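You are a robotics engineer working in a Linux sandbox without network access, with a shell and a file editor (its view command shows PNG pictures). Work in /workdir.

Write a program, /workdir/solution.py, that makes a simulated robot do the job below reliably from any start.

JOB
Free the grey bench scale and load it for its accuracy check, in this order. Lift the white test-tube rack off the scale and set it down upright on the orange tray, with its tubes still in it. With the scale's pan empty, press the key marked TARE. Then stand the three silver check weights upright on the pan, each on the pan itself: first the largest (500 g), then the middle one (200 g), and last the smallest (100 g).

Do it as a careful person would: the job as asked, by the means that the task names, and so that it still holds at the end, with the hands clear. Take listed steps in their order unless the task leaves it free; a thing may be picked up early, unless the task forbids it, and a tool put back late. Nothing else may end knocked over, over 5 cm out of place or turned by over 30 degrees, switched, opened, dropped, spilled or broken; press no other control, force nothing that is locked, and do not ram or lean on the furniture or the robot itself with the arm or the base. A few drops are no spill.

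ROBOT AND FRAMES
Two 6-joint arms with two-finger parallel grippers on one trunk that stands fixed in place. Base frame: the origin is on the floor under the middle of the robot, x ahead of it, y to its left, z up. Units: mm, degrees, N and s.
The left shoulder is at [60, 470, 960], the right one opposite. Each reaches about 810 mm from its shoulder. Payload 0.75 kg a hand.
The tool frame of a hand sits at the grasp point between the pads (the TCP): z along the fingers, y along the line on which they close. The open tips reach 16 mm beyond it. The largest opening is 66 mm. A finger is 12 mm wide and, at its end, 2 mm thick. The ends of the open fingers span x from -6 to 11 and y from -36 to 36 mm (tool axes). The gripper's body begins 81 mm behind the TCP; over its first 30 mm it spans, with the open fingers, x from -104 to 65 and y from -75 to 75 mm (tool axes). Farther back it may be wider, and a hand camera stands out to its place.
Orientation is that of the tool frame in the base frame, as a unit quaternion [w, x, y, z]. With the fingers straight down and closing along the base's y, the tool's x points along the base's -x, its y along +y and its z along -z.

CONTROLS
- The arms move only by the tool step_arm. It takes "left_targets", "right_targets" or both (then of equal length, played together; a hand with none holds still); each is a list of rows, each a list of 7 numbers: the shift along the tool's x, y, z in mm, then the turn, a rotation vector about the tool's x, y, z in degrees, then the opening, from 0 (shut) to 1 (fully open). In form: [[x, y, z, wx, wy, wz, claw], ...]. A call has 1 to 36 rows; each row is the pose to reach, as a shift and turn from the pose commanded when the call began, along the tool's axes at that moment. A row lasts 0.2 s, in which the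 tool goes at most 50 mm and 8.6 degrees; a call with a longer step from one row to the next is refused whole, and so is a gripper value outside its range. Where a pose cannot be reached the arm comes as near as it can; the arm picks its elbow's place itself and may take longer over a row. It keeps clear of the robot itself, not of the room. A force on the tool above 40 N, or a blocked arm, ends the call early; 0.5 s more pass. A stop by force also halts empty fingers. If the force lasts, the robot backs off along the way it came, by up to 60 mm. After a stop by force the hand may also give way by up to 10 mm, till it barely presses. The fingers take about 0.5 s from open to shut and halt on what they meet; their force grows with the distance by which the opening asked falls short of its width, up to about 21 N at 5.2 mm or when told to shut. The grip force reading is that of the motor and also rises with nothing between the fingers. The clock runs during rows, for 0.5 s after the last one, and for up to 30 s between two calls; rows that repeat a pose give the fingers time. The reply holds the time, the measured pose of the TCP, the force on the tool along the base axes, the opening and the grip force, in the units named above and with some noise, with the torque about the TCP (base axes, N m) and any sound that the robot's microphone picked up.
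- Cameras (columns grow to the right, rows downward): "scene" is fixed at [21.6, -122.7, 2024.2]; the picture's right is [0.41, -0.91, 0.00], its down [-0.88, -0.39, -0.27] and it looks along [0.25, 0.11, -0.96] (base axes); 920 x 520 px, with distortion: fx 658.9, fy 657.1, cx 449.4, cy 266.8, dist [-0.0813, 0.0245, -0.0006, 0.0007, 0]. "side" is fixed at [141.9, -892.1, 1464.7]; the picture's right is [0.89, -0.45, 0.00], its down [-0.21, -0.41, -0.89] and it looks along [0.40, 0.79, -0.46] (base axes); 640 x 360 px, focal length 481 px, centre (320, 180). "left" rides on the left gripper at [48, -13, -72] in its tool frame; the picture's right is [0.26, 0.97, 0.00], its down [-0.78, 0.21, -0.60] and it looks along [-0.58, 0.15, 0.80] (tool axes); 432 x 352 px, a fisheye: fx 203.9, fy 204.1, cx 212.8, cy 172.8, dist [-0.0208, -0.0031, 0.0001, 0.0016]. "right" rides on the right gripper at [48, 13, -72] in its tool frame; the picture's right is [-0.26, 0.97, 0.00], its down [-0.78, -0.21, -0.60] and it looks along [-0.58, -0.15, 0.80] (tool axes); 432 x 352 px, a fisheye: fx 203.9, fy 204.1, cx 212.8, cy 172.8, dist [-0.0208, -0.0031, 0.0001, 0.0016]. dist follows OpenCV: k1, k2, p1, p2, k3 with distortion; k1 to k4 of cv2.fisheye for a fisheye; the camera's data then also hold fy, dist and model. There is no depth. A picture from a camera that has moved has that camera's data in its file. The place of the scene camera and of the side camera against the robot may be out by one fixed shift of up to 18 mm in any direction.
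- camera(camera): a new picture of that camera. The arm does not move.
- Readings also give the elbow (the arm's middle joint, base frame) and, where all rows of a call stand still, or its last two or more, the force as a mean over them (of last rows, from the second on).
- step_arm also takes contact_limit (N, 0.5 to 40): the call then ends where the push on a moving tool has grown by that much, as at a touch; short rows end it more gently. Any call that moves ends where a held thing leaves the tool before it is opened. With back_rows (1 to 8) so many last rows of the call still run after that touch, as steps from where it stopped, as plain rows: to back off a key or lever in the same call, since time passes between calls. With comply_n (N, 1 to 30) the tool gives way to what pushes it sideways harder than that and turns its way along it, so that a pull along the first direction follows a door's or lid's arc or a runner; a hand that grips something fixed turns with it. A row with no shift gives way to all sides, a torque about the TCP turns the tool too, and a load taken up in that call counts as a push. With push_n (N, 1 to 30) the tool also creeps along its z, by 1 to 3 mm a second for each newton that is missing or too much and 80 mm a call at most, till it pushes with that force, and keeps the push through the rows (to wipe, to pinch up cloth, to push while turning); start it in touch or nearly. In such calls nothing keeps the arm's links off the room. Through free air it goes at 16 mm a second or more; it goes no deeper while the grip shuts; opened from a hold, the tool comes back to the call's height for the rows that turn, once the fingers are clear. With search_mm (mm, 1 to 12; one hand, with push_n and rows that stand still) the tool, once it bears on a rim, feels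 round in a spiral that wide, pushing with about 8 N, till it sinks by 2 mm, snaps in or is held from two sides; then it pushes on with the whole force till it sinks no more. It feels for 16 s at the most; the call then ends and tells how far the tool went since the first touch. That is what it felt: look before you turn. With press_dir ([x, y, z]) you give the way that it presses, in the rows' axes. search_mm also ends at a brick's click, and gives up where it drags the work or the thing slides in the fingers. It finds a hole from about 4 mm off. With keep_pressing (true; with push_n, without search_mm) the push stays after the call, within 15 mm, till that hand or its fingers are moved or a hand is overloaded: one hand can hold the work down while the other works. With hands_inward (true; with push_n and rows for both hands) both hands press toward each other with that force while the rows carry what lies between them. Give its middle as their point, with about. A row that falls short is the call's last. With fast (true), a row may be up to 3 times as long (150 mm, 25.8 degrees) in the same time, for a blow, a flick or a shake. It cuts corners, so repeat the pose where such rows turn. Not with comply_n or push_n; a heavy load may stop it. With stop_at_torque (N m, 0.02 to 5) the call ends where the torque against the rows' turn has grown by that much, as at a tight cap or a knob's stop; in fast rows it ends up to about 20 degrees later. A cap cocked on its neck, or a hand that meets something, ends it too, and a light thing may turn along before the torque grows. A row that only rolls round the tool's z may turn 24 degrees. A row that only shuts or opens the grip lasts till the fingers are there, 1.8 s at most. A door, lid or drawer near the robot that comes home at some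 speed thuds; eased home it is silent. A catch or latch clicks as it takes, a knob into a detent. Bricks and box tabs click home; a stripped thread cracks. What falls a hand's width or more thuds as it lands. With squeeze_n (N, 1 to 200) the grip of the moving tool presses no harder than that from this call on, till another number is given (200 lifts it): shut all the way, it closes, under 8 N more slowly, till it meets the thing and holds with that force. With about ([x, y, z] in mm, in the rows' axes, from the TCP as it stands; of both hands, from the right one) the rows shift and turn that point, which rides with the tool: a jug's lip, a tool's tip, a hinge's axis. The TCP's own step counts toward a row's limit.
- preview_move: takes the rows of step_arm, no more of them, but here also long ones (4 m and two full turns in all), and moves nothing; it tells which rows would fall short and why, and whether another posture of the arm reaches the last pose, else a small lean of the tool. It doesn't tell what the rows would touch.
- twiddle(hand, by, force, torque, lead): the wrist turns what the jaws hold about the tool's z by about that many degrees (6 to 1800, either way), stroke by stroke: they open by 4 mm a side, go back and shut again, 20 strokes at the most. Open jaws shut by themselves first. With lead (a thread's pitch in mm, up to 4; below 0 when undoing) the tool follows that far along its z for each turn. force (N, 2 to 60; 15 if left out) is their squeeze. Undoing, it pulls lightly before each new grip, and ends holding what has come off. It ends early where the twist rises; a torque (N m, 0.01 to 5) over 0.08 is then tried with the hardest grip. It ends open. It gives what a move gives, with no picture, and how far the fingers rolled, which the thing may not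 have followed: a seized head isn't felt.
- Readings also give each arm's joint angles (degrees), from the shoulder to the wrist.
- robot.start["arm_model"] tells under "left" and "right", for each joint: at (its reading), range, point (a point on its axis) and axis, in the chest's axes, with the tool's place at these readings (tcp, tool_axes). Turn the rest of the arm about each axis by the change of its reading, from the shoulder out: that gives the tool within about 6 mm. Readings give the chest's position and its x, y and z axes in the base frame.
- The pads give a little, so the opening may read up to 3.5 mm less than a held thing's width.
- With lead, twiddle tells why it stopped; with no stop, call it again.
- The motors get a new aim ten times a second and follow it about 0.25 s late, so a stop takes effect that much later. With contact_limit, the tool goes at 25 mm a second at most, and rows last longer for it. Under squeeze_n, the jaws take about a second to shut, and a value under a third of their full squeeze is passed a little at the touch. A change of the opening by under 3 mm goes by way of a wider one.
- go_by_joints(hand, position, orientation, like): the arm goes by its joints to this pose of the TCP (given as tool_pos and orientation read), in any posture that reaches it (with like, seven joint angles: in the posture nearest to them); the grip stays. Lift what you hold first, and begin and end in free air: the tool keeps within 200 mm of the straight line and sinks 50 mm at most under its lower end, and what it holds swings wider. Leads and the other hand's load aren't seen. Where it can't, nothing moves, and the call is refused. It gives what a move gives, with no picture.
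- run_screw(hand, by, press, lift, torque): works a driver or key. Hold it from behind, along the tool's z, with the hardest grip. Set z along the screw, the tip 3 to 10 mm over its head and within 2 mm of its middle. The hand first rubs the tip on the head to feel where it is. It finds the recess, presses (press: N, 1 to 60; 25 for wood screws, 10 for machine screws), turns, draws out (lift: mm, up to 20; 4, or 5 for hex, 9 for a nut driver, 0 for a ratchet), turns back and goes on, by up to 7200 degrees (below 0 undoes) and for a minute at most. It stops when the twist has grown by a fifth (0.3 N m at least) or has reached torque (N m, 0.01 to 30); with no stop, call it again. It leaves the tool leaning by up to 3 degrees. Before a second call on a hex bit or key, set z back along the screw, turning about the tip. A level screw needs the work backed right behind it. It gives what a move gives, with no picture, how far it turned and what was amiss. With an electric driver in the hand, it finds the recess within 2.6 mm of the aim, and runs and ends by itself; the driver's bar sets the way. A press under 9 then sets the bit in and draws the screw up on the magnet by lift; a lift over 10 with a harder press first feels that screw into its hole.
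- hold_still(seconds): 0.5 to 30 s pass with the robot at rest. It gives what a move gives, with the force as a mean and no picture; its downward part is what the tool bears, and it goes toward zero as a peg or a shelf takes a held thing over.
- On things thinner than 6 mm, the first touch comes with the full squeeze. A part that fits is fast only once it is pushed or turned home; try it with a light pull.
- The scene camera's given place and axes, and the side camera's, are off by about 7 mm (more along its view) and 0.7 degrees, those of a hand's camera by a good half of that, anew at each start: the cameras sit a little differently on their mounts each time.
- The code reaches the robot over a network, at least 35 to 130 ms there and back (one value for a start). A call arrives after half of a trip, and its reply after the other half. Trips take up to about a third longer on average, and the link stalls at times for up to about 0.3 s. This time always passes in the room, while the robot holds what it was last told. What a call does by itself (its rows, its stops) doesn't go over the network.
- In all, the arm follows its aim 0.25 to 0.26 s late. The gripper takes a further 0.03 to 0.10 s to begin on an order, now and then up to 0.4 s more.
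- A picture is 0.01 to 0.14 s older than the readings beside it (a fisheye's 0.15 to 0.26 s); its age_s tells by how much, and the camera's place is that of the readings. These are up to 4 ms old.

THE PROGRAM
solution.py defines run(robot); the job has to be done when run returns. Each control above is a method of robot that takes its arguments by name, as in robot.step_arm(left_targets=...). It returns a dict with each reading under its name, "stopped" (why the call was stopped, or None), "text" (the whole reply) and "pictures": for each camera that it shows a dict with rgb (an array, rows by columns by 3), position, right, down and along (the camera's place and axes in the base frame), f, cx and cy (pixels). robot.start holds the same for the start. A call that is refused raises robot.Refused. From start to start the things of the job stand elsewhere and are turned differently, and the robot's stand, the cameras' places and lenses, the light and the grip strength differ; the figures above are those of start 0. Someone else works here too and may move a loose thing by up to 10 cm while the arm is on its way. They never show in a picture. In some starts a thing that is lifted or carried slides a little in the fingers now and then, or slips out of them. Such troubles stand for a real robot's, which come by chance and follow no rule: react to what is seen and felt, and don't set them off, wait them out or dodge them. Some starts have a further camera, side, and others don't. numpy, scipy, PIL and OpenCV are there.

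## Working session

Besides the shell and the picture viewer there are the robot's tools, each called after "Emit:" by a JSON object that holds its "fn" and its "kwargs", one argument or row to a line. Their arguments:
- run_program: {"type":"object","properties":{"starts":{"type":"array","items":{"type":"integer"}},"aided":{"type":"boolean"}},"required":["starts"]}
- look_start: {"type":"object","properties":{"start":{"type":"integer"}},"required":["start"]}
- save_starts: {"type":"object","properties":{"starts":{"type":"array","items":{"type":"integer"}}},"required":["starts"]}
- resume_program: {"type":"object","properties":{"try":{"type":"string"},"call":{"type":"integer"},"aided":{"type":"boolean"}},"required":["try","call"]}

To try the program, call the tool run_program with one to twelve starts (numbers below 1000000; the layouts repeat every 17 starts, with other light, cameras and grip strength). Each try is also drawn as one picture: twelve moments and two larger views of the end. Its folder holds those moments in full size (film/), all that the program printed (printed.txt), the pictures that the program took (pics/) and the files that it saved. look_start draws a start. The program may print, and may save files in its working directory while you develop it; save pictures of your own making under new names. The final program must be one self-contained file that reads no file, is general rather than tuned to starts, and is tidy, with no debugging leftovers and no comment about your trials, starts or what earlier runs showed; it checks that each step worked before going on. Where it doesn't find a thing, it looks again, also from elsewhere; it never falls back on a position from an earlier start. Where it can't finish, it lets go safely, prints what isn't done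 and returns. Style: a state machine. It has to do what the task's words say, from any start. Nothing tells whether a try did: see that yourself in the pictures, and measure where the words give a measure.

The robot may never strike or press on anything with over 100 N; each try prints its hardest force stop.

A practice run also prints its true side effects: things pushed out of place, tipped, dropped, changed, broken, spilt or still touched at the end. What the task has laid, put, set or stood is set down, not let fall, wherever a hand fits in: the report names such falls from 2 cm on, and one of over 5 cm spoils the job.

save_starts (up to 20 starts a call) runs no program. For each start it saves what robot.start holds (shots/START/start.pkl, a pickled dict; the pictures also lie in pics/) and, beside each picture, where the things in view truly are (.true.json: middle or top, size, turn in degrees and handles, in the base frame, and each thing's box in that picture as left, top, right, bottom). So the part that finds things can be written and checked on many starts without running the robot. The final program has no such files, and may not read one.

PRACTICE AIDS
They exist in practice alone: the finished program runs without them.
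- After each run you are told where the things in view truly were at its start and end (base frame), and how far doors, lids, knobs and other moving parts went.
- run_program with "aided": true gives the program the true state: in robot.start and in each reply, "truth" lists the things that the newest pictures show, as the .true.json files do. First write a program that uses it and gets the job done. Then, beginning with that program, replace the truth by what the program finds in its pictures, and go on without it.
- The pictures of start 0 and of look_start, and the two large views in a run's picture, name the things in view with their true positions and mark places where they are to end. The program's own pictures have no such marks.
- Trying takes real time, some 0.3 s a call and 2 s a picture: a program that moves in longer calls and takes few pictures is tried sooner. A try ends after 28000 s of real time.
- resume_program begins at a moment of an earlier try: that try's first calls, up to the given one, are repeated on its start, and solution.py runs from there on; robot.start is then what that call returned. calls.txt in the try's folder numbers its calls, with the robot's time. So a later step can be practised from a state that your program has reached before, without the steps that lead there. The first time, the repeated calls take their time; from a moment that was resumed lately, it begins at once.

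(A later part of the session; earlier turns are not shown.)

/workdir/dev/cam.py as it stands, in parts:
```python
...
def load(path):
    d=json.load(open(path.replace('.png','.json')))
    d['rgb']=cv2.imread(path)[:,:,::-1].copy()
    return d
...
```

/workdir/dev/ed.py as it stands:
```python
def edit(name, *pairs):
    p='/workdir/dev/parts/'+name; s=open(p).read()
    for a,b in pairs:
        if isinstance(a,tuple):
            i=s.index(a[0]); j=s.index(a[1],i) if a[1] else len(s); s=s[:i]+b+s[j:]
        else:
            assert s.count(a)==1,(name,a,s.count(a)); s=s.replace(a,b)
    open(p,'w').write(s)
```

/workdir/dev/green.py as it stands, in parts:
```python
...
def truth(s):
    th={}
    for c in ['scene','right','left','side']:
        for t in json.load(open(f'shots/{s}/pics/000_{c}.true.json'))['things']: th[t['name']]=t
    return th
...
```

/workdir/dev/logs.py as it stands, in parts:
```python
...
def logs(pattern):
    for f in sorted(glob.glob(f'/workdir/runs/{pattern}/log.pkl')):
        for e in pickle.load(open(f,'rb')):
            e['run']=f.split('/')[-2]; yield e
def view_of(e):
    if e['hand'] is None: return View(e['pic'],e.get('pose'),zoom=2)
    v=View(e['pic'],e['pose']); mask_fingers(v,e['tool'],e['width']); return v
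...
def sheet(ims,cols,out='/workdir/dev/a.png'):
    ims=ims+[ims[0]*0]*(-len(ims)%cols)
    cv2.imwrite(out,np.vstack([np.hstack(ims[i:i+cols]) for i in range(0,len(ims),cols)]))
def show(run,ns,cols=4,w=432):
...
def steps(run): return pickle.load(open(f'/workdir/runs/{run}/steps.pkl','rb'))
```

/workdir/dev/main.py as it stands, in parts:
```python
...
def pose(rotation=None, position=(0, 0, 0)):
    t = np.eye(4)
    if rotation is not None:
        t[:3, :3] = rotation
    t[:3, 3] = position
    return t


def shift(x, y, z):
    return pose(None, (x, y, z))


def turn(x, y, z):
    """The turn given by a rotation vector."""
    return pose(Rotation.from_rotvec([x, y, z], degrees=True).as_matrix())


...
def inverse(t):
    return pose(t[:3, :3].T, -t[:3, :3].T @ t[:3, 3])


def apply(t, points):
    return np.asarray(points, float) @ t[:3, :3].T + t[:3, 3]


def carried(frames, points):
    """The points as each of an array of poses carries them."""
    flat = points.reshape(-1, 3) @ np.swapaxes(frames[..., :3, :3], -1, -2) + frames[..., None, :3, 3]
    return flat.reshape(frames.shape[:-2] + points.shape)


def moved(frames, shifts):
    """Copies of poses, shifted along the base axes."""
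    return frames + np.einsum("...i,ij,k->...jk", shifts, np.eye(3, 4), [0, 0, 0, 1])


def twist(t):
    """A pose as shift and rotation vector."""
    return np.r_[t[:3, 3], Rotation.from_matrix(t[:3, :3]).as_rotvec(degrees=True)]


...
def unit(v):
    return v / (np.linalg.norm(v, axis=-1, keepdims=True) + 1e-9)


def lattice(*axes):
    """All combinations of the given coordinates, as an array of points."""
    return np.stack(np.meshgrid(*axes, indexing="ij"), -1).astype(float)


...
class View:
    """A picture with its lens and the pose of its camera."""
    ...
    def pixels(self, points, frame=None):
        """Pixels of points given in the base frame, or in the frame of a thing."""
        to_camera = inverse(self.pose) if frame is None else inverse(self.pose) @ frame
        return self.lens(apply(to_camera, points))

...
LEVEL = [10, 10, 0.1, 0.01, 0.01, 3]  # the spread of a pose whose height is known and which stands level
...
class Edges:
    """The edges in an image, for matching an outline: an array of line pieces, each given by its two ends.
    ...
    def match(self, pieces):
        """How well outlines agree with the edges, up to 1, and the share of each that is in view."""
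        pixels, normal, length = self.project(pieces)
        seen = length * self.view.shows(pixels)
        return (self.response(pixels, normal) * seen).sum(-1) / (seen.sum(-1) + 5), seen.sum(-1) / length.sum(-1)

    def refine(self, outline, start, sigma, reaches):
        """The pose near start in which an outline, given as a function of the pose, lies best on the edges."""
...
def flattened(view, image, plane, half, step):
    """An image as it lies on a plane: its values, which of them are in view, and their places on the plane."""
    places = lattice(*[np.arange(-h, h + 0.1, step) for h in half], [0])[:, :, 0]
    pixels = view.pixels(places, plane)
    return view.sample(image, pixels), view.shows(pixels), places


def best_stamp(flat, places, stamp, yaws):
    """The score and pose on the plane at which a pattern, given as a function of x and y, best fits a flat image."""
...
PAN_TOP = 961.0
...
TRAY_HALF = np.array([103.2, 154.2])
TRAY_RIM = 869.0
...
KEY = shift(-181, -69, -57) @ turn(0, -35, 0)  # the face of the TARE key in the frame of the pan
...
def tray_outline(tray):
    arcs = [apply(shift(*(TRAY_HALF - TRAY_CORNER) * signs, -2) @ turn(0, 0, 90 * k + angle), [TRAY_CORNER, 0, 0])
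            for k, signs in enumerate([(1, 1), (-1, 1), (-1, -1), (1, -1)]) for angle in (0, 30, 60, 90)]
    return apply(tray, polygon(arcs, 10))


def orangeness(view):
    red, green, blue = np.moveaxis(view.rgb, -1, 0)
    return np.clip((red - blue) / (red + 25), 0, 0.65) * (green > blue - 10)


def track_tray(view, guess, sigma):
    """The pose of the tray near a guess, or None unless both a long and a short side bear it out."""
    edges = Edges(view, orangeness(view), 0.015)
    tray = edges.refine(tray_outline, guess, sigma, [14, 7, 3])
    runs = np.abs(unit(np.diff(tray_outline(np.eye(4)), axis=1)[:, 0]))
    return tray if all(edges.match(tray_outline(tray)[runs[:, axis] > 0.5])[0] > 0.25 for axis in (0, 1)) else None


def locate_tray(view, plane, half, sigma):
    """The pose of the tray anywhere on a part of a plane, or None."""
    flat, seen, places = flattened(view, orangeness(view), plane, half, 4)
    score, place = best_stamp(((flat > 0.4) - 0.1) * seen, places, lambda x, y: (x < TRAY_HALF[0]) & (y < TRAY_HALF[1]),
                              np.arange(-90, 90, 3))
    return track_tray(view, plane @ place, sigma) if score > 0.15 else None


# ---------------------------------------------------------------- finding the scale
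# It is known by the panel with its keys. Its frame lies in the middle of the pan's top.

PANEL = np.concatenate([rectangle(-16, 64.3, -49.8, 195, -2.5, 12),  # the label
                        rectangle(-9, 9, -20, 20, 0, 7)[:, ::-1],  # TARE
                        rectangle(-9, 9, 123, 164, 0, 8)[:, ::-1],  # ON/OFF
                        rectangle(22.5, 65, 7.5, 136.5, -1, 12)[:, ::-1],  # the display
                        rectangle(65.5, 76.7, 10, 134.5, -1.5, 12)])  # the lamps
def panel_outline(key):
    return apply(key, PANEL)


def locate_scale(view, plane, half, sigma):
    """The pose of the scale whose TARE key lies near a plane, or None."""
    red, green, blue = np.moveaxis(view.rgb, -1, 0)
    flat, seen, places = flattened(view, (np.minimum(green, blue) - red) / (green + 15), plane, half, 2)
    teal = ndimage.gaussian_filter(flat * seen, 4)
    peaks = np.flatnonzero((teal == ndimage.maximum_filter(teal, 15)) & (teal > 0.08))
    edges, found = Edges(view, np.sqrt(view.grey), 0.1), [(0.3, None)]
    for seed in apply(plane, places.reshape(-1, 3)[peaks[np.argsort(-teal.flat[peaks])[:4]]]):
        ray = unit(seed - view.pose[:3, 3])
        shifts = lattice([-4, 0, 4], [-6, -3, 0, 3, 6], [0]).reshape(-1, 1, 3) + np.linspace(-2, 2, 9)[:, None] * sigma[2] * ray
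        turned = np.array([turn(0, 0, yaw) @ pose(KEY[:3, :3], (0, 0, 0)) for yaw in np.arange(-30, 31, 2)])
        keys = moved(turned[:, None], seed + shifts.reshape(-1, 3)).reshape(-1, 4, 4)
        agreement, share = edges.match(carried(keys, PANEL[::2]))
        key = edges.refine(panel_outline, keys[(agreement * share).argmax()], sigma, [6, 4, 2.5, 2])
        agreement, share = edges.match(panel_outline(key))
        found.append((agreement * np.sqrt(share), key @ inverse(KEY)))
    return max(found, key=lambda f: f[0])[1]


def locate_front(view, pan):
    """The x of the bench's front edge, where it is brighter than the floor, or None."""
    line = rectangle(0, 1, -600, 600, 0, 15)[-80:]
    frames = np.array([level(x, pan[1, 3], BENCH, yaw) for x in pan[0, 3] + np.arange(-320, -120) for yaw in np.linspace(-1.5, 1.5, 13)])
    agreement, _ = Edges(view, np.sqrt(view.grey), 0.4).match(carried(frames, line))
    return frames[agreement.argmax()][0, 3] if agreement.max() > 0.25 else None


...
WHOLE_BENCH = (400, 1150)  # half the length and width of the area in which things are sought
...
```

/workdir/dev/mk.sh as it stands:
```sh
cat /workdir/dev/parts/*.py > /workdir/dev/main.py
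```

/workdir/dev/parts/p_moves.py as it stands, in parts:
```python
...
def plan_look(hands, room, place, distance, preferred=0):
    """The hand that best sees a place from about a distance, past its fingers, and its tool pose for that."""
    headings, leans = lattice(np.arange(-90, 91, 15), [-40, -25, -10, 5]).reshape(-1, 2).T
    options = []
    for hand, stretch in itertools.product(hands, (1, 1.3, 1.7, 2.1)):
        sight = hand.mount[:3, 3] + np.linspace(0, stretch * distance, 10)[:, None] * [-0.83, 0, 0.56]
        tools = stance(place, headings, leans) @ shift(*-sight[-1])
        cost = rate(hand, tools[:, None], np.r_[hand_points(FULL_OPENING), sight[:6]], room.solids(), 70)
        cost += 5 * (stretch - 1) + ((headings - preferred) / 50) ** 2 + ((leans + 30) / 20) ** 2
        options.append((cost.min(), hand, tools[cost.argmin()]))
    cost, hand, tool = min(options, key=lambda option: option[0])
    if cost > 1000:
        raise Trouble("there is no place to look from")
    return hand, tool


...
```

View /workdir/dev/a.png

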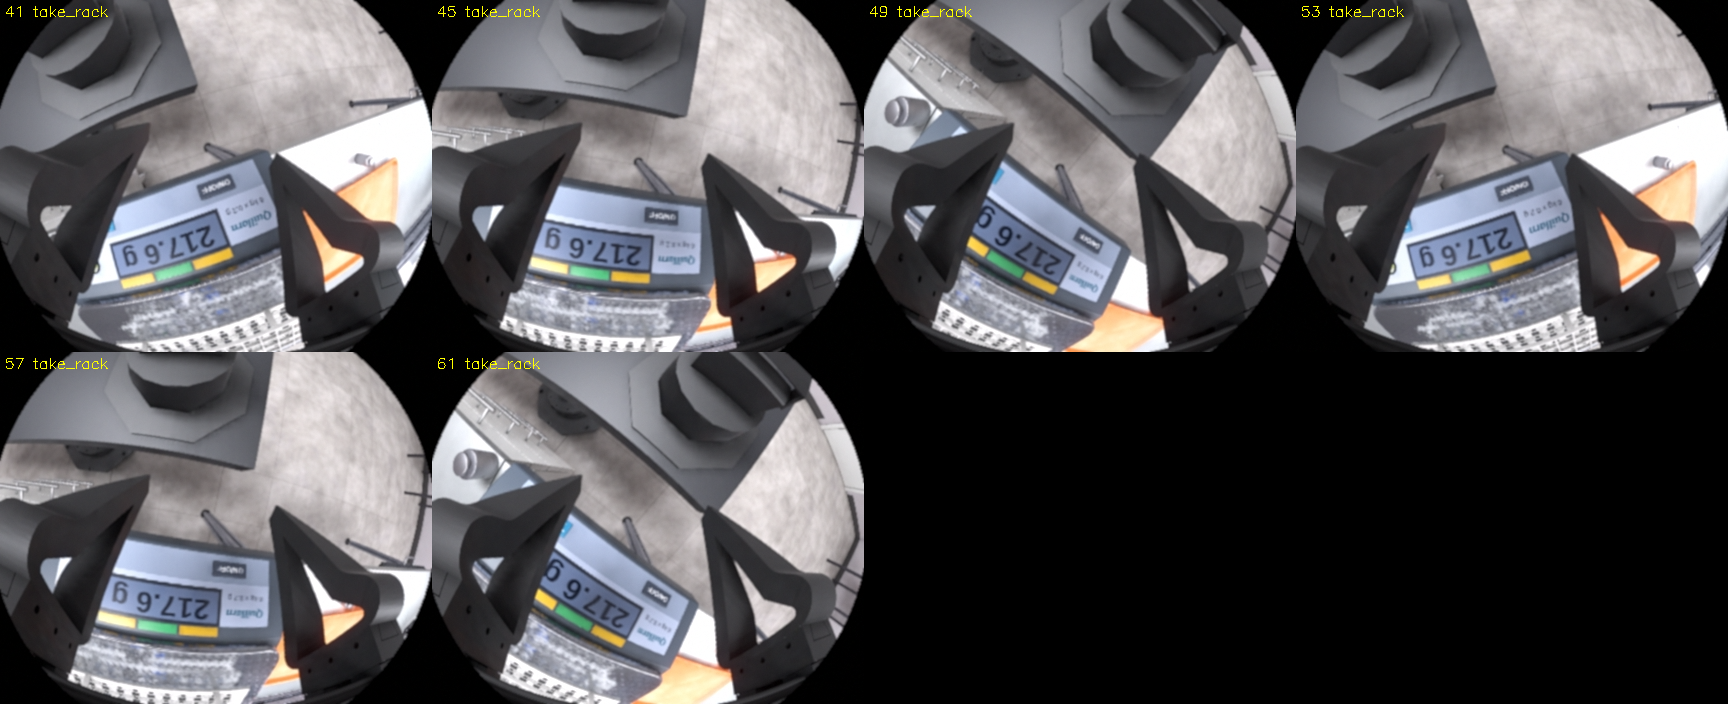

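```bash
cd /workdir/dev; cat > t_tr.py <<'EOF'
from logs import *
ims=[]
for e in logs('013_start1[03]'):
    if e['hand'] and e['tag']=='take_rack' and e['n'] in (5,9,13,37):
        v=view_of(e); known=e['room']['tray']
        flat, seen, places = flattened(v, orangeness(v), known, TRAY_HALF+70, 4)
        score, place = best_stamp(((flat > 0.4) - 0.1) * seen, places, lambda x, y: (x < TRAY_HALF[0]) & (y < TRAY_HALF[1]), np.arange(-90, 90, 3))
        edges = Edges(v, orangeness(v), 0.015)
        tray = edges.refine(tray_outline, known@place, [10,10,10,4,4,4], [14, 7, 3])
        runs = np.abs(unit(np.diff(tray_outline(np.eye(4)), axis=1)[:, 0]))
        print(e['run'],e['n'],round(score,2),twist(place),twist(inverse(known)@tray),[np.round(edges.match(tray_outline(tray)[runs[:, axis] > 0.5]),2).tolist() for axis in (0, 1)])
        im=e['pic']['rgb'][:,:,::-1].copy()
        for T,c in ((known,(255,0,0)),(tray,(0,255,0))):
            for p in v.pixels(tray_outline(T)[:,0]): cv2.circle(im,tuple(int(a) for a in p),1,c,-1)
        ims.append(im)
sheet(ims,3)
EOF
python t_tr.py
```

```text
013_start10 5 0.06 [18.8 47.8  0.   0.   0.  -3. ] [17.8 45.  -1.3  3.7 -1.3 -0.8] [[0.64, 0.23], [0.75, 0.77]]
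013_start10 9 0.1 [18.8 39.8  0.   0.   0.  -3. ] [17.8 41.3 -0.8  4.2 -1.9 -0.1] [[0.7, 0.57], [0.75, 0.84]]
013_start10 13 0.09 [18.8 47.8  0.   0.   0.  -3. ] [13.5 40.3  8.9  3.7  2.7 -0.9] [[0.58, 0.09], [0.74, 0.75]]
013_start10 37 0.16 [18.8 47.8  0.   0.   0.  -3. ] [14.4 40.3  8.1  3.8  1.9 -1. ] [[0.61, 0.11], [0.74, 0.76]]
013_start13 5 0.69 [38.8 19.8  0.   0.   0.  75. ] [32.1 11.2 38.   9.1 15.7 88.1] [[0.76, 0.71], [0.15, 0.42]]
013_start13 9 0.62 [ 54.8  27.8   0.    0.    0.  -90. ] [ 56.4  55.5 -27.1  -2.6  -0.4 -90.6] [[0.65, 0.91], [0.31, 0.88]]
```

View /workdir/dev/a.png

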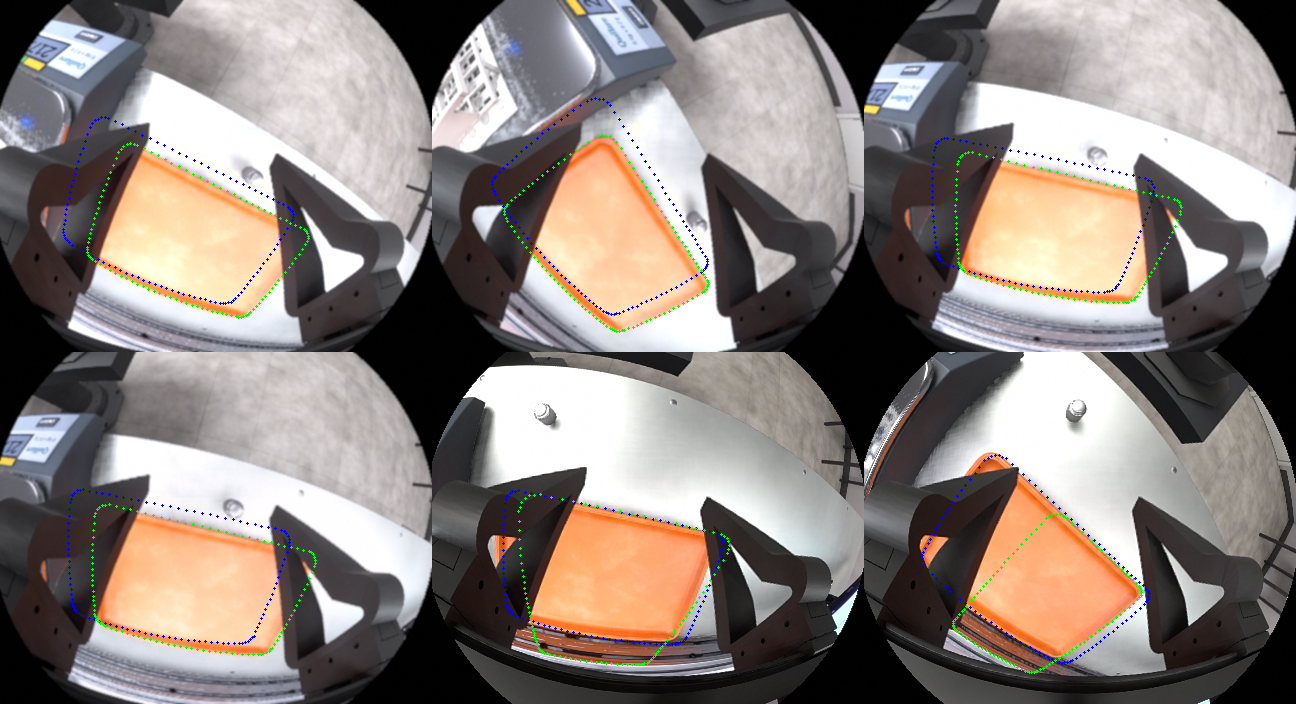

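```bash
cd /workdir/dev; python -c "
from logs import *
for s in steps('013_start15'):
    if 22<=s['n']<=36: print(s['n'],s['state'],s['clock'],s['left_tool_pos'],s['left_grip_width'],s['left_finger_force'],s['left_force'],s.get('heard'),s['stopped'])
show('013_start15',[24,25,26,27,28,29,30,31,33,34,35,36,37],cols=4)
"; sed -n 25,36p ../runs/013_start15/calls.txt | cut -c1-200; ls ../runs/013_start15/film
```

```text
22 take_rack 67.8 [502.6, 290.5, 1046.2] 53.8 0.0 [12.9, -5.3, 7.6] None None
23 take_rack 68.8 [502.0, 290.6, 1042.9] 53.8 0.0 [13.0, -5.5, 5.6] None None
24 take_rack 69.8 [501.9, 290.2, 1042.8] 53.8 0.0 [7.7, -4.9, 2.0] None None
25 take_rack 70.7 [503.0, 292.3, 1043.0] 53.8 0.1 [5.5, -3.8, -0.7] None None
26 take_rack 71.7 [503.1, 292.1, 1043.4] 53.8 0.0 [-1.0, 0.3, -5.1] None None
28 take_rack 73.3 [501.8, 291.0, 1036.1] 53.8 0.1 [10.8, -5.6, 7.4] None None
29 take_rack 75.4 [501.8, 291.0, 1035.9] 42.5 26.3 [7.7, -4.1, 7.8] None None
30 take_rack 77.2 [502.3, 292.4, 1059.1] 42.5 25.7 [-20.7, 8.3, -13.2] None None
32 carry_rack 84.4 [491.5, 538.6, 1099.6] 0.0 21.4 [-15.5, -3.0, -10.4] None stopped in row 24 (left hand): the held thing left the tool; the commanded pose is now the measured one
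33 recover 86.5 [491.9, 538.0, 1099.9] 53.8 0.1 [-6.1, -1.0, -3.1] None None
34 recover 88.7 [489.6, 537.8, 1142.3] 53.8 0.1 [-21.0, -2.8, -14.3] None None
35 survey 94.4 [92.6, 731.4, 1165.7] 53.8 0.1 [1.6, 9.6, 8.5] None None
36 survey 96.1 [90.8, 731.2, 1165.6] 65.8 0.1 [-0.7, 5.7, 1.4] None None
25 70.7 s step_arm
26 71.7 s step_arm
27 71.8 s camera
28 73.3 s step_arm
29 75.4 s step_arm
30 77.2 s step_arm
31 77.2 s camera
32 84.4 s step_arm
33 86.5 s step_arm
34 88.7 s step_arm
35 94.4 s step_arm
36 96.1 s step_arm
00_0s.png
01_30s.png
02_48s.png
03_72s.png
04_94s.png
05_123s.png
06_141s.png
07_185s.png
08_216s.png
09_272s.png
10_304s.png
11_345s.png
```

View /workdir/runs/013_start15/film.png

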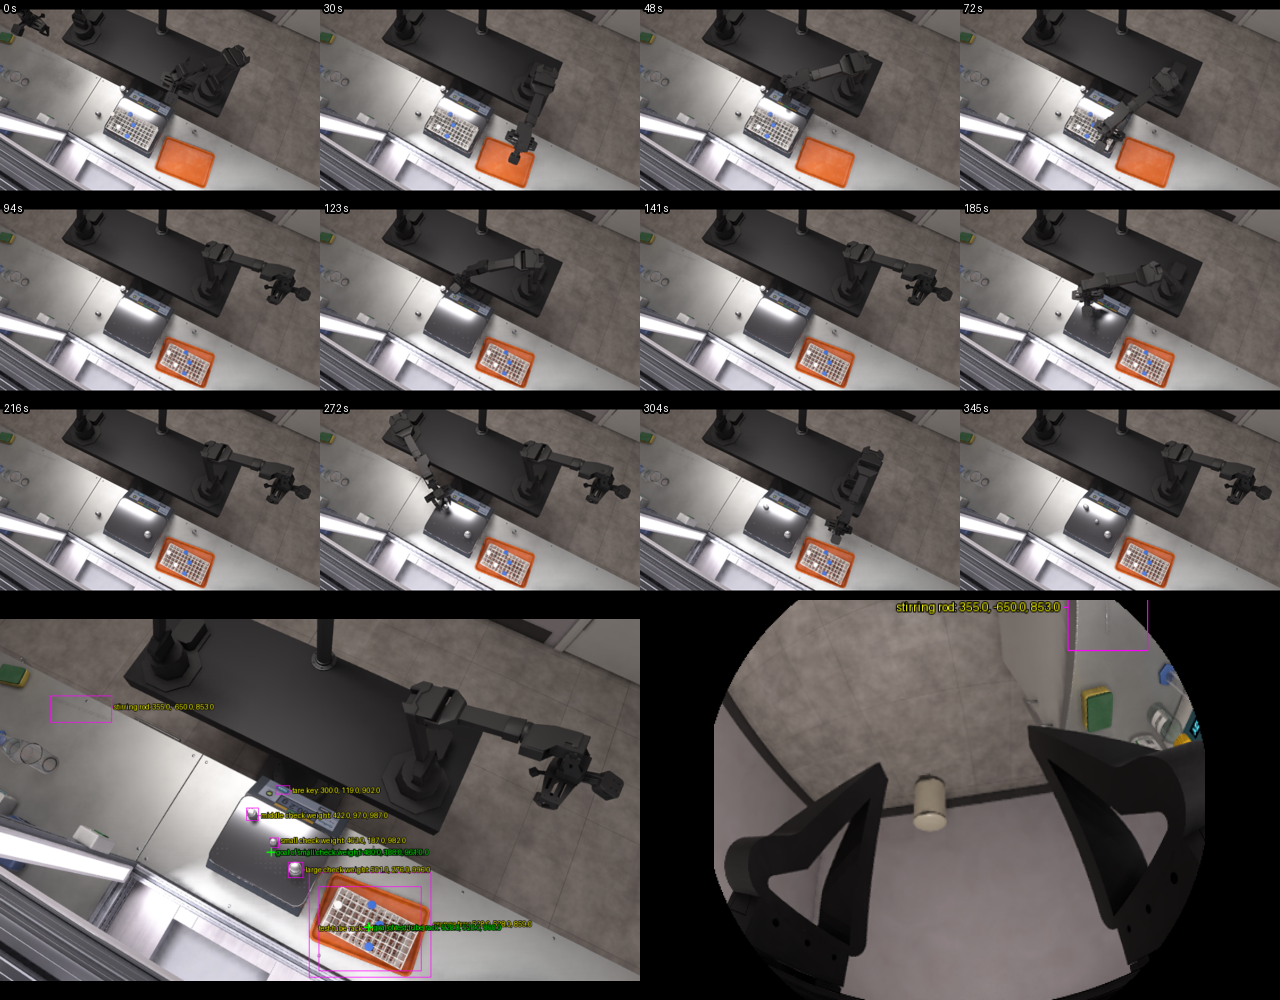

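```bash
cd /workdir/dev
python - <<'EOF'
from ed import edit
edit('o_find.py',
(('def locate_tray','\n\n# ---------------------------------------------------------------- finding the scale'),
'''def tray_stamp(x, y):
    outside = np.maximum(x - TRAY_HALF[0], y - TRAY_HALF[1])
    return np.select([outside < -24, outside < 0, outside < 20], [0.2, 1, -1])


def locate_tray(view, plane, half, sigma):
    """The pose of the tray anywhere on a part of a plane, or None."""
    flat, seen, places = flattened(view, orangeness(view), plane, half, 4)
    score, place = best_stamp(np.clip(flat / 0.15 - 1, -0.5, 1) * seen, places, tray_stamp, np.arange(-90, 90, 3))
    return track_tray(view, plane @ place, sigma) if score > 0.2 else None
'''),
(('def locate_scale','def locate_front'),
'''def panel_guesses(view, plane, half, depth):
    """Sets of poses of the TARE key: one for each spot that has its teal, or the green of the middle lamp."""
    red, green, blue = np.moveaxis(view.rgb, -1, 0)
    for hue, mark in ((np.minimum(green, blue) - red, np.zeros(3)), (green - np.maximum(red, blue), np.array([71, 72, -1.5]))):
        marks = moved(plane, KEY[:3, :3] @ mark)
        flat, seen, places = flattened(view, hue / (green + 15), marks, half, 2)
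        tint = ndimage.gaussian_filter(flat * seen, 4)
        peaks = np.flatnonzero((tint == ndimage.maximum_filter(tint, 15)) & (tint > 0.08))
        turned = np.array([turn(0, 0, yaw) @ pose(KEY[:3, :3]) @ shift(*-mark) for yaw in np.arange(-30, 31, 2)])
        for spot in apply(marks, places.reshape(-1, 3)[peaks[np.argsort(-tint.flat[peaks])[:3]]]):
            nearer = np.linspace(-2, 2, 9)[:, None] * depth * unit(spot - view.pose[:3, 3])
            shifts = lattice([-4, 0, 4], np.arange(-9, 10, 3), [0]).reshape(-1, 1, 3) + nearer
            yield moved(turned[:, None], spot + shifts.reshape(-1, 3)).reshape(-1, 4, 4)


def locate_scale(view, plane, half, sigma):
    """The pose of the scale whose TARE key lies near a plane, or None."""
    edges, found = Edges(view, np.sqrt(view.grey), 0.1), [(0.3, None)]
    for keys in panel_guesses(view, plane, half, sigma[2]):
        agreement, share = edges.match(carried(keys, PANEL[::2]))
        key = edges.refine(panel_outline, keys[(agreement * share).argmax()], sigma, [6, 4, 2.5, 2])
        agreement, share = edges.match(panel_outline(key))
        found.append((agreement * np.sqrt(share), key @ inverse(KEY)))
    return max(found, key=lambda f: f[0])[1]


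'''))
EOF
sh mk.sh; cat green.py | head -30; cat > t_tr.py <<'EOF'
from logs import *
import main,time
from green import truth
from multiprocessing import Pool
def one(s):
    st=pickle.load(open(f'/workdir/shots/{s}/start.pkl','rb'))
    v=View(st['pictures']['scene'],zoom=2)
    sc=[]; bs=main.best_stamp
    def b2(*a): r=bs(*a); sc.append(round(r[0],2)); return r
    main.best_stamp=b2
    t=locate_tray(v, shift(500, 0, TRAY_RIM), WHOLE_BENCH, [20, 20, 20, 0.01, 0.01, 5]); main.best_stamp=bs
    T=truth(s)
    return s,sc,None if t is None else (t[:3,3]-T['orange tray']['middle'] if 'orange tray' in T else 0)
for e in logs('013_start*'):
    if e['hand'] and e['tag']=='take_rack' and e['n']<62:
        v=view_of(e); known=e['room']['tray']
        if np.linalg.norm((e['tool']-known)[:2,3])<200 and e['tool'][2,3]<1035 and not e['load']:
            sc=[]; bs=main.best_stamp
            def b2(*a): r=bs(*a); sc.append(round(r[0],2)); return r
            main.best_stamp=b2
            t=locate_tray(v, known, TRAY_HALF + 70, [10, 10, 10, 4, 4, 4]); main.best_stamp=bs
            print(e['run'],e['n'],'tray',sc,None if t is None else twist(inverse(known)@t))
        elif e['tool'][0,3]<e['room']['pan'][0,3]-150:
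            key=e['room']['pan']@KEY; t0=time.time()
            p=locate_scale(v,key,(100,100),[10,10,10,4,4,4])
            print(e['run'],e['n'],'panel',None if p is None else twist(inverse(key)@p@KEY),round(time.time()-t0,1))
with Pool(8) as p:
    for r in p.map(one,range(34)): print(r[0],r[1],r[2],end='; ')
EOF
OMP_NUM_THREADS=1 python t_tr.py; nproc
```

```text
import sys; sys.path.insert(0,'dev')
from main import *
import pickle,json
def rays(v,px):
    from scipy.optimize import least_squares
    r=least_squares(lambda a:v.lens(np.r_[a,1.0])-px,[0,0]).x
    return v.pose[:3,3],unit(v.pose[:3,:3]@np.r_[r,1])
def truth(s):
    th={}
    for c in ['scene','right','left','side']:
        for t in json.load(open(f'shots/{s}/pics/000_{c}.true.json'))['things']: th[t['name']]=t
    return th
if __name__=='__main__':
  for s in range(17):
    st=pickle.load(open(f'shots/{s}/start.pkl','rb')); th=truth(s); pan=np.array(th['scale pan']['top'])
    out=[]
    for cam in ['scene','side']:
        v=View(st['pictures'][cam]); hsv=cv2.cvtColor(st['pictures'][cam]['rgb'],cv2.COLOR_RGB2HSV)
        m=((hsv[...,0]>60)&(hsv[...,0]<85)&(hsv[...,1]>110)&(hsv[...,2]>60)).astype(np.uint8)
        n,l,stt,c=cv2.connectedComponentsWithStats(m)
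        r=[]
        for k in range(1,n):
            if stt[k,4]>12:
                o,d=rays(v,c[k]); p=o+d*(1050-o[2])/d[2]
                r.append(((p-pan)[:2].round().tolist(),int(stt[k,4])))
        out.append(r[:4])
    print(s,pan,out)
013_start1 5 tray [np.float32(0.51)] [ 15.8 -15.    1.2  -3.4  -1.3   2.7]
013_start1 9 panel [ 21.5   8.  -15.5   4.3   0.2   4. ] 2.2
013_start10 5 tray [np.float32(0.43)] [18.5 47.2 -3.4  3.5 -2.1 -1. ]
013_start10 9 tray [np.float32(0.54)] [17.8 41.3 -0.8  4.2 -1.9 -0.1]
013_start10 13 tray [np.float32(0.41)] [14.1 41.2  7.5  3.7  2.2 -0.9]
013_start10 17 tray [np.float32(0.44)] [18.1 45.5 -2.3  3.8 -1.7 -0.8]
013_start10 21 tray [np.float32(0.53)] [17.6 41.8 -0.9  4.  -1.6 -0.2]
013_start10 25 tray [np.float32(0.41)] [14.1 40.4  6.3  3.5  2.  -1.1]
013_start10 29 tray [np.float32(0.45)] [18.3 45.3 -2.   3.6 -1.7 -0.9]
013_start10 33 tray [np.float32(0.55)] [17.9 41.2  0.2  3.7 -1.6 -0.2]
013_start10 37 tray [np.float32(0.45)] [14.4 39.8  7.8  3.8  1.8 -0.9]
013_start10 41 panel None 1.2
013_start10 45 panel None 1.0
013_start10 49 panel [-1.6 -8.7 -2.2 -0.7  0.3  2.5] 0.9
013_start10 53 panel None 1.4
013_start10 57 panel None 1.1
013_start10 61 panel [-1.8 -8.3 -2.7 -0.6  0.2  2.5] 1.8
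013_start13 5 tray [np.float32(0.39)] None
013_start13 9 tray [np.float32(0.42)] [ 2.9 -7.4  1.5 -5.5 -1.3 -1.3]
013_start15 5 tray [np.float32(0.44)] [ 9.1 -6.2 -4.2 -1.9  1.5 -5.2]
013_start15 9 panel [ 1.9  9.6  5.  -0.7  2.9 -0.8] 1.7
2multiprocessing.pool.RemoteTraceback: 
"""
Traceback (most recent call last):
  File "/workdir/dev/t_tr.py", line 12, in one
    T=truth(s)
  File "/workdir/dev/green.py", line 11, in truth
    for t in json.load(open(f'shots/{s}/pics/000_{c}.true.json'))['things']: th[t['name']]=t
                       ~~~~^^^^^^^^^^^^^^^^^^^^^^^^^^^^^^^^^^^^^
FileNotFoundError: [Errno 2] No such file or directory: 'shots/8/pics/000_scene.true.json'
"""

The above exception was the direct cause of the following exception:

Traceback (most recent call last):
  File "/workdir/dev/t_tr.py", line 28, in <module>
    for r in p.map(one,range(34)): print(r[0],r[1],r[2],end='; ')
             ~~~~~^^^^^^^^^^^^^^^
FileNotFoundError: [Errno 2] No such file or directory: 'shots/8/pics/000_scene.true.json'
```

```bash
cd /workdir; grep -l "left the tool" runs/*/printed.txt; for f in $(grep -l "left the tool" runs/*/printed.txt); do grep -h "left the tool" $f | cut -c1-150 | head -3; done; ls runs
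```

```text
runs/009_start15/printed.txt
runs/012_start0/printed.txt
runs/013_start15/printed.txt
   ! stopped in row 6 (left hand): the held thing left the tool; the commanded pose is now the measured one
TROUBLE the left hand was stopped: stopped in row 6 (left hand): the held thing left the tool; the commanded pose is now the measured one
[163] carry_weight: the right hand was stopped: stopped in row 13 (right hand): the held thing left the tool; the commanded pose is now the measured o
[32] carry_rack: the left hand was stopped: stopped in row 24 (left hand): the held thing left the tool; the commanded pose is now the measured one
002_start12
003_start12
005_start2
005_start5
006_start5
007_start5
008_start13
008_start15
008_start16
008_start5
009_start15
009_start5
010_start15
011_start0
011_start1
011_start10
011_start13
011_start4
011_start9
012_start0
012_start10
013_start1
013_start10
013_start13
013_start15
```

```bash
cd /workdir/dev; sed -i "s#open(f'shots#open(f'/workdir/shots#g" green.py; cat > t_pn.py <<'EOF'
from logs import *
ims=[]
for e in logs('013_start10'):
    if e['n'] in (41,45,49,61):
        v=view_of(e); key0=e['room']['pan']@KEY; sigma=[10,10,10,4,4,4]
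        edges=Edges(v, np.sqrt(v.grey), 0.1); best=(-1,None)
        for keys in panel_guesses(v,key0,(100,100),10):
            a,s=edges.match(carried(keys, PANEL[::2])); k0=keys[(a*s).argmax()]
            key = edges.refine(panel_outline, k0, sigma, [6, 4, 2.5, 2]); a2,s2=edges.match(panel_outline(key))
            print(e['n'],(a*s).max().round(2),twist(inverse(key0)@k0),'->',round(a2,2),round(s2,2),twist(inverse(key0)@key))
            if a2>best[0]: best=(a2,key)
        im=cv2.resize(e['pic']['rgb'][:,:,::-1],None,fx=2,fy=2)
        for T,c in ((key0,(255,0,0)),(best[1],(0,0,255))):
            if T is not None:
              for p in v.pixels(panel_outline(T)[:,0]): cv2.circle(im,tuple(int(2*a) for a in p),2,c,-1)
        ims.append(im[200:])
sheet(ims,2)
EOF
python t_pn.py
```

```text
41 0.09 [68.4 66.1 12.1  2.1 -0.   3. ] -> 0.12 0.59 [65.5 72.2 20.  -2.2 -0.1  1.6]
41 0.08 [37.7 93.5 19.8 14.7 -0.  21. ] -> 0.05 0.73 [38.9 96.6 28.6  9.   4.9 22. ]
41 0.1 [36.1 22.1 20.1  2.1 -0.   3. ] -> 0.17 0.76 [35.9 28.4 37.5 -4.5  9.5  0.7]
45 0.09 [66.2 64.1  7.7 -0.2 -0.  -0.3] -> 0.12 0.87 [64.6 66.8 20.6 -6.9  3.  -0.3]
45 0.1 [ 39.7 107.   12.5  -2.5  -0.   -3.6] -> 0.14 0.73 [ 41.7 106.9  10.8  -5.4   5.3  -4.6]
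49 0.09 [66.6 55.8  7.5  0.9 -0.   1.3] -> 0.13 0.81 [65.4 59.7 25.4 -6.3  6.7  0.4]
49 0.32 [-4.4 -6.6 -8.8  0.9 -0.   1.3] -> 0.58 0.68 [-1.6 -8.7 -2.2 -0.7  0.3  2.5]
61 0.09 [66.6 55.7  7.4  0.9 -0.   1.3] -> 0.12 0.82 [64.  54.6 40.3 -7.8 13.3 -0.4]
61 0.26 [-2.1  4.9 -7.1  2.1 -0.   3. ] -> 0.58 0.68 [-1.8 -7.8 -2.6 -0.5  1.3  2.4]
61 0.08 [30.  88.3 16.1  0.9 -0.   1.3] -> 0.07 0.94 [29.8 85.7 20.3 -1.1 -2.1  2.1]
61 0.32 [-4.4 -7.5 -8.8  0.9 -0.   1.3] -> 0.58 0.68 [-1.8 -8.3 -2.7 -0.6  0.2  2.5]
```

View /workdir/dev/a.png

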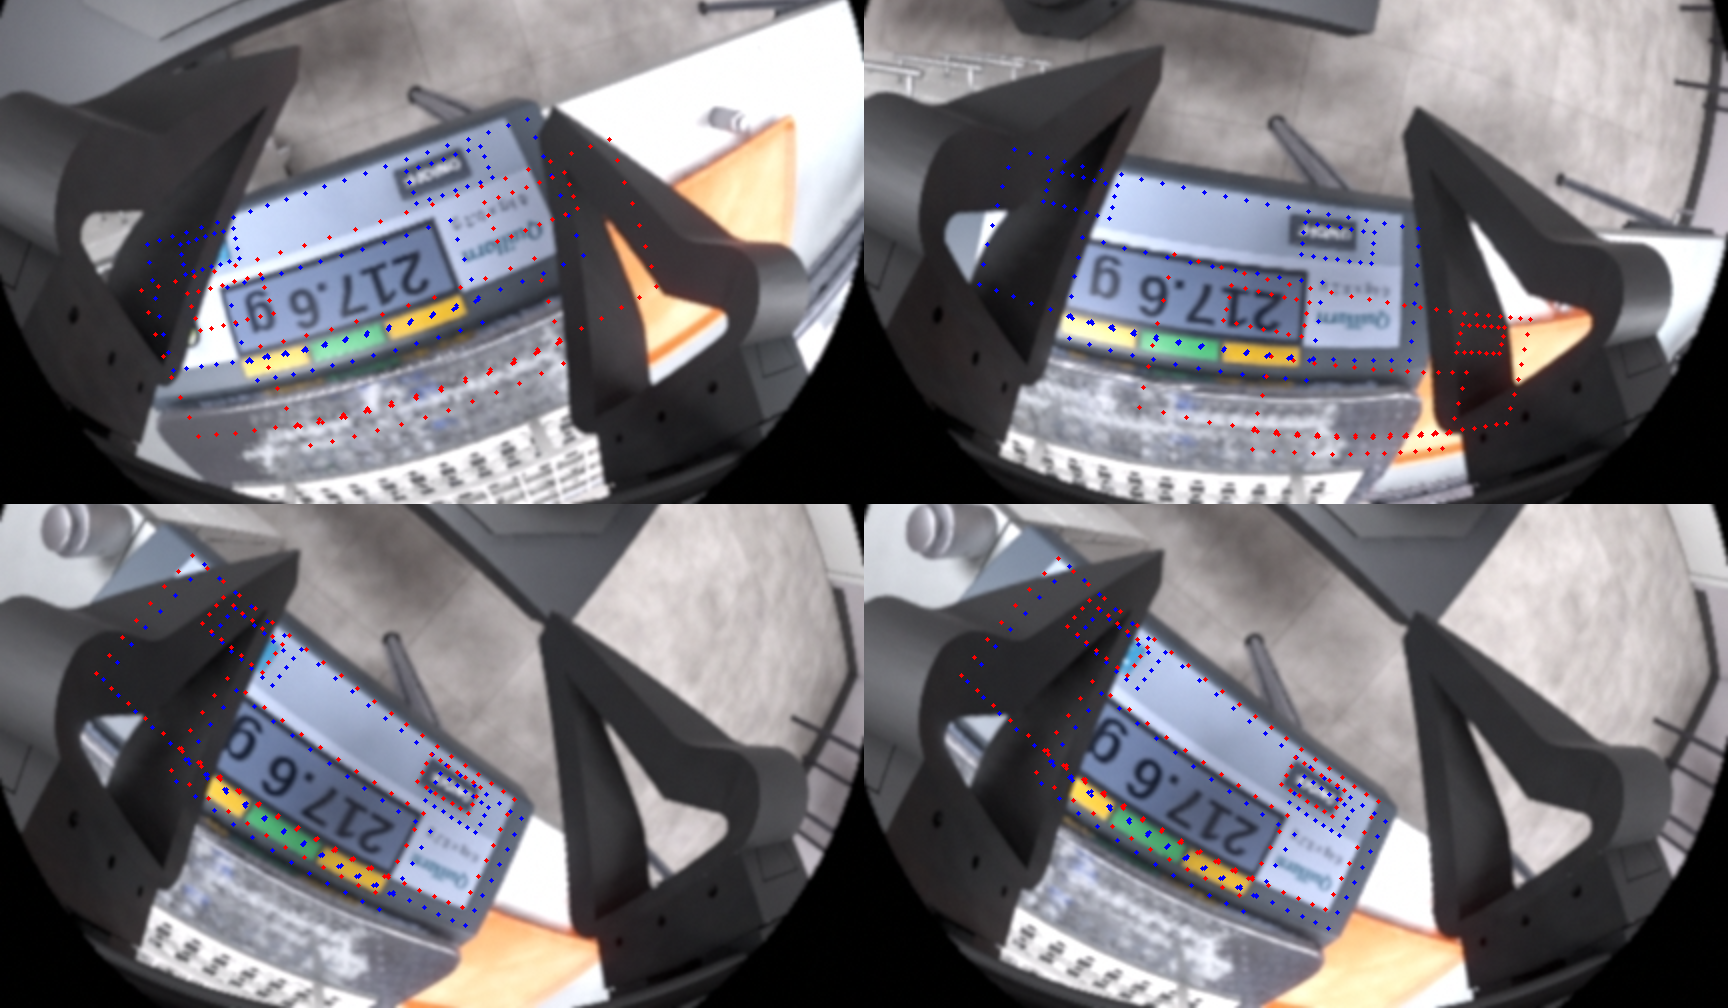

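```bash
cd /workdir/dev; python - <<'EOF'
from ed import edit
edit('o_find.py',('(tint > 0.08))','(tint > 0.03))'))
edit('p_moves.py',('''        sight = hand.mount[:3, 3] + np.linspace(0, stretch * distance, 10)[:, None] * [-0.83, 0, 0.56]
''','''        eye = hand.mount[:3, 3]
        sight = np.linspace(eye, eye + stretch * distance * unit([0, 0, -40] - eye), 10)
'''))
EOF
sh mk.sh; sed -i 's/Pool(8)/Pool(2)/' t_tr.py; OMP_NUM_THREADS=1 python t_tr.py | grep -v "start10.*tray"
```

```text
013_start1 5 tray [np.float32(0.51)] [ 15.8 -15.    1.2  -3.4  -1.3   2.7]
013_start1 9 panel [ 21.5   8.  -15.5   4.3   0.2   4. ] 2.2
013_start10 41 panel [-1.7 -8.1  0.6 -2.7  2.5  1.7] 1.8
013_start10 45 panel [-0.8 -8.3 -0.1 -1.7  0.6  2.3] 2.8
013_start10 49 panel [-1.6 -8.7 -2.2 -0.7  0.3  2.5] 2.2
013_start10 53 panel [-2.1 -8.   0.1 -2.7  2.2  1.8] 2.7
013_start10 57 panel [-0.7 -8.6  0.8 -1.9  0.5  2.4] 1.9
013_start10 61 panel [-1.8 -8.3 -2.7 -0.6  0.2  2.5] 2.3
013_start13 5 tray [np.float32(0.39)] None
013_start13 9 tray [np.float32(0.42)] [ 2.9 -7.4  1.5 -5.5 -1.3 -1.3]
013_start15 5 tray [np.float32(0.44)] [ 9.1 -6.2 -4.2 -1.9  1.5 -5.2]
013_start15 9 panel [ 1.9  9.6  5.  -0.7  2.9 -0.8] 1.4multiprocessing.pool.RemoteTraceback: 
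"""
Traceback (most recent call last):
  File "/workdir/dev/t_tr.py", line 13, in one
    return s,sc,None if t is None else (t[:3,3]-T['orange tray']['middle'] if 'orange tray' in T else 0)
                                                ~~~~~~~~~~~~~~~~^^^^^^^^^^
KeyError: 'middle'
"""

The above exception was the direct cause of the following exception:

Traceback (most recent call last):
  File "/workdir/dev/t_tr.py", line 28, in <module>
    for r in p.map(one,range(34)): print(r[0],r[1],r[2],end='; ')
             ~~~~~^^^^^^^^^^^^^^^
KeyError: 'middle'
```

```bash
cd /workdir/dev; python -c "
from green import truth
print(truth(0)['orange tray'])"; cat > t_sc.py <<'EOF'
from logs import *
import main,time
from green import truth
from multiprocessing import Pool
def P(t): return np.array(t.get('middle',t.get('top',t.get('position'))))
def one(s):
    st=pickle.load(open(f'/workdir/shots/{s}/start.pkl','rb'))
    v=View(st['pictures']['scene'],zoom=2)
    sc=[]; bs=main.best_stamp
    def b2(*a): r=bs(*a); sc.append(round(float(r[0]),2)); return r
    main.best_stamp=b2
    t=locate_tray(v, shift(500, 0, TRAY_RIM), WHOLE_BENCH, [20, 20, 20, 0.01, 0.01, 5]); main.best_stamp=bs
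    T=truth(s); t0=time.time()
    v.pose = shift(0, 0, TRAY_RIM-t[2,3]) @ v.pose if t is not None else v.pose
    pan = locate_scale(v, shift(450, 0, PAN_TOP + KEY[2, 3]), WHOLE_BENCH, LEVEL)
    k=[k for k in T['orange tray'] if k in('middle','top','centre','center','pos')]
    return s,sc,None if t is None else (t[:3,3]-T['orange tray'][k[0]] if k else 0), None if pan is None else (pan[:3,3]-P(T['scale pan']) if 0 else pan[:3,3]),round(time.time()-t0,1)
with Pool(2) as p:
    for r in p.map(one,range(34)): print(*r)
EOF
OMP_NUM_THREADS=1 python t_sc.py
```

```text
{'name': 'orange tray', 'centre': [508.0, 254.0, 859.0], 'size': [207.0, 309.0, 19.0], 'yaw': -99.0, 'tilt': 0, 'foot_top_z': [850.0, 869.0], 'box': [195, 152, 307, 201]}
0 [0.74] [-2.7 12.4  6.1] [ 480.9 -142.7  960.7] 3.2
1 [0.74] [-19.5   5.   -2. ] [ 408.5 -158.7  961.9] 4.5
2 [0.71] [-22.1 -12.1  -1.1] [ 409.2 -224.5  961.3] 4.1
3 [0.73] [ 14.9 -22.7  17.2] [ 450.  -336.5  960.1] 3.3
4 [0.73] [-10.5   3.9   5.3] [ 473.4 -313.2  959.8] 2.5
5 [0.75] [-13.3 -11.2  10.7] None 2.0
6 [0.73] [ 4.2  1.2 11.4] [ 486.9 -138.3  962.1] 3.4
7 [0.73] [-1.1  3.1  4.9] None 2.5
8 [0.73] [12.5 -3.5 11.5] [ 489.7 -141.4  960.2] 3.0
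9 [0.67] [15.9  6.1 11.8] [ 544.9 -161.6  960.7] 3.0
10 [0.74] [-18.  -29.3  10.1] [464.9 472.9 962.2] 4.4
11 [0.72] [-14.5 -14.8  -5.2] None 2.6
12 [0.65] [-0.4 -3.  15.2] [ 380.2 -186.3  960.1] 2.6
13 [0.66] [-2.4 -7.4  6. ] [508.9 171.8 959.1] 2.7
14 [0.74] [ -1.8 -28.    5. ] [ 474.6 -188.4  962. ] 2.6
15 [0.7] [-17.2 -12.9  14.5] [467.  175.7 959.8] 4.0
16 [0.75] [ 4.9 -2.6  0.9] [ 435.7 -104.7  961.5] 3.1
17 [0.74] [8.9 5.8 4.6] [ 489.6 -151.   960.1] 3.5
18 [0.73] [-8.8  7.2 12.7] None 3.8
19 [0.67] [-22.9  -8.5  -2.4] [ 408.6 -218.9  962. ] 2.9
20 [0.71] [-2.8 18.1 31.7] [ 427.3 -296.7  959.9] 3.4
21 [0.72] [ -2.1 -10.7  25.4] [ 475.6 -327.6  960.1] 3.3
22 [0.71] [-7.5 -0.   1.8] [ 380.2 -231.   960.6] 3.0
23 [0.72] [  3.9 -18.5  11.8] [ 488.6 -159.6  962. ] 2.7
24 [0.65] [-16.4  -6.6   3.5] [ 465.9 -256.6  961.4] 2.8
25 [0.71] [-3.9 12.2 21.5] [ 481.  -126.5  960.7] 2.7
26 [0.74] [ -2.7 -16.1   8. ] [ 530.4 -184.5  962.1] 2.8
27 [0.66] [  1.2 -14.4  14.3] [481.8 487.7 960.3] 3.2
28 [0.72] [ 15.8 -12.8  12.3] [ 502.1 -146.5  961.6] 3.8
29 [0.66] [ 6.6 -6.9  9.9] [ 391.7 -188.9  960.1] 2.3
30 [0.73] [29.1 -9.5  1.6] [538.  171.6 960.1] 3.7
31 [0.71] [ 3.2 16.2 19. ] [ 483.4 -143.1  959.8] 2.9
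32 [0.69] [-8.8 12.3 30.9] [473.2 201.8 959.7] 2.5
33 [0.69] [  5.5 -14.7  13. ] [ 436.4 -116.3  960.3] 3.6
```

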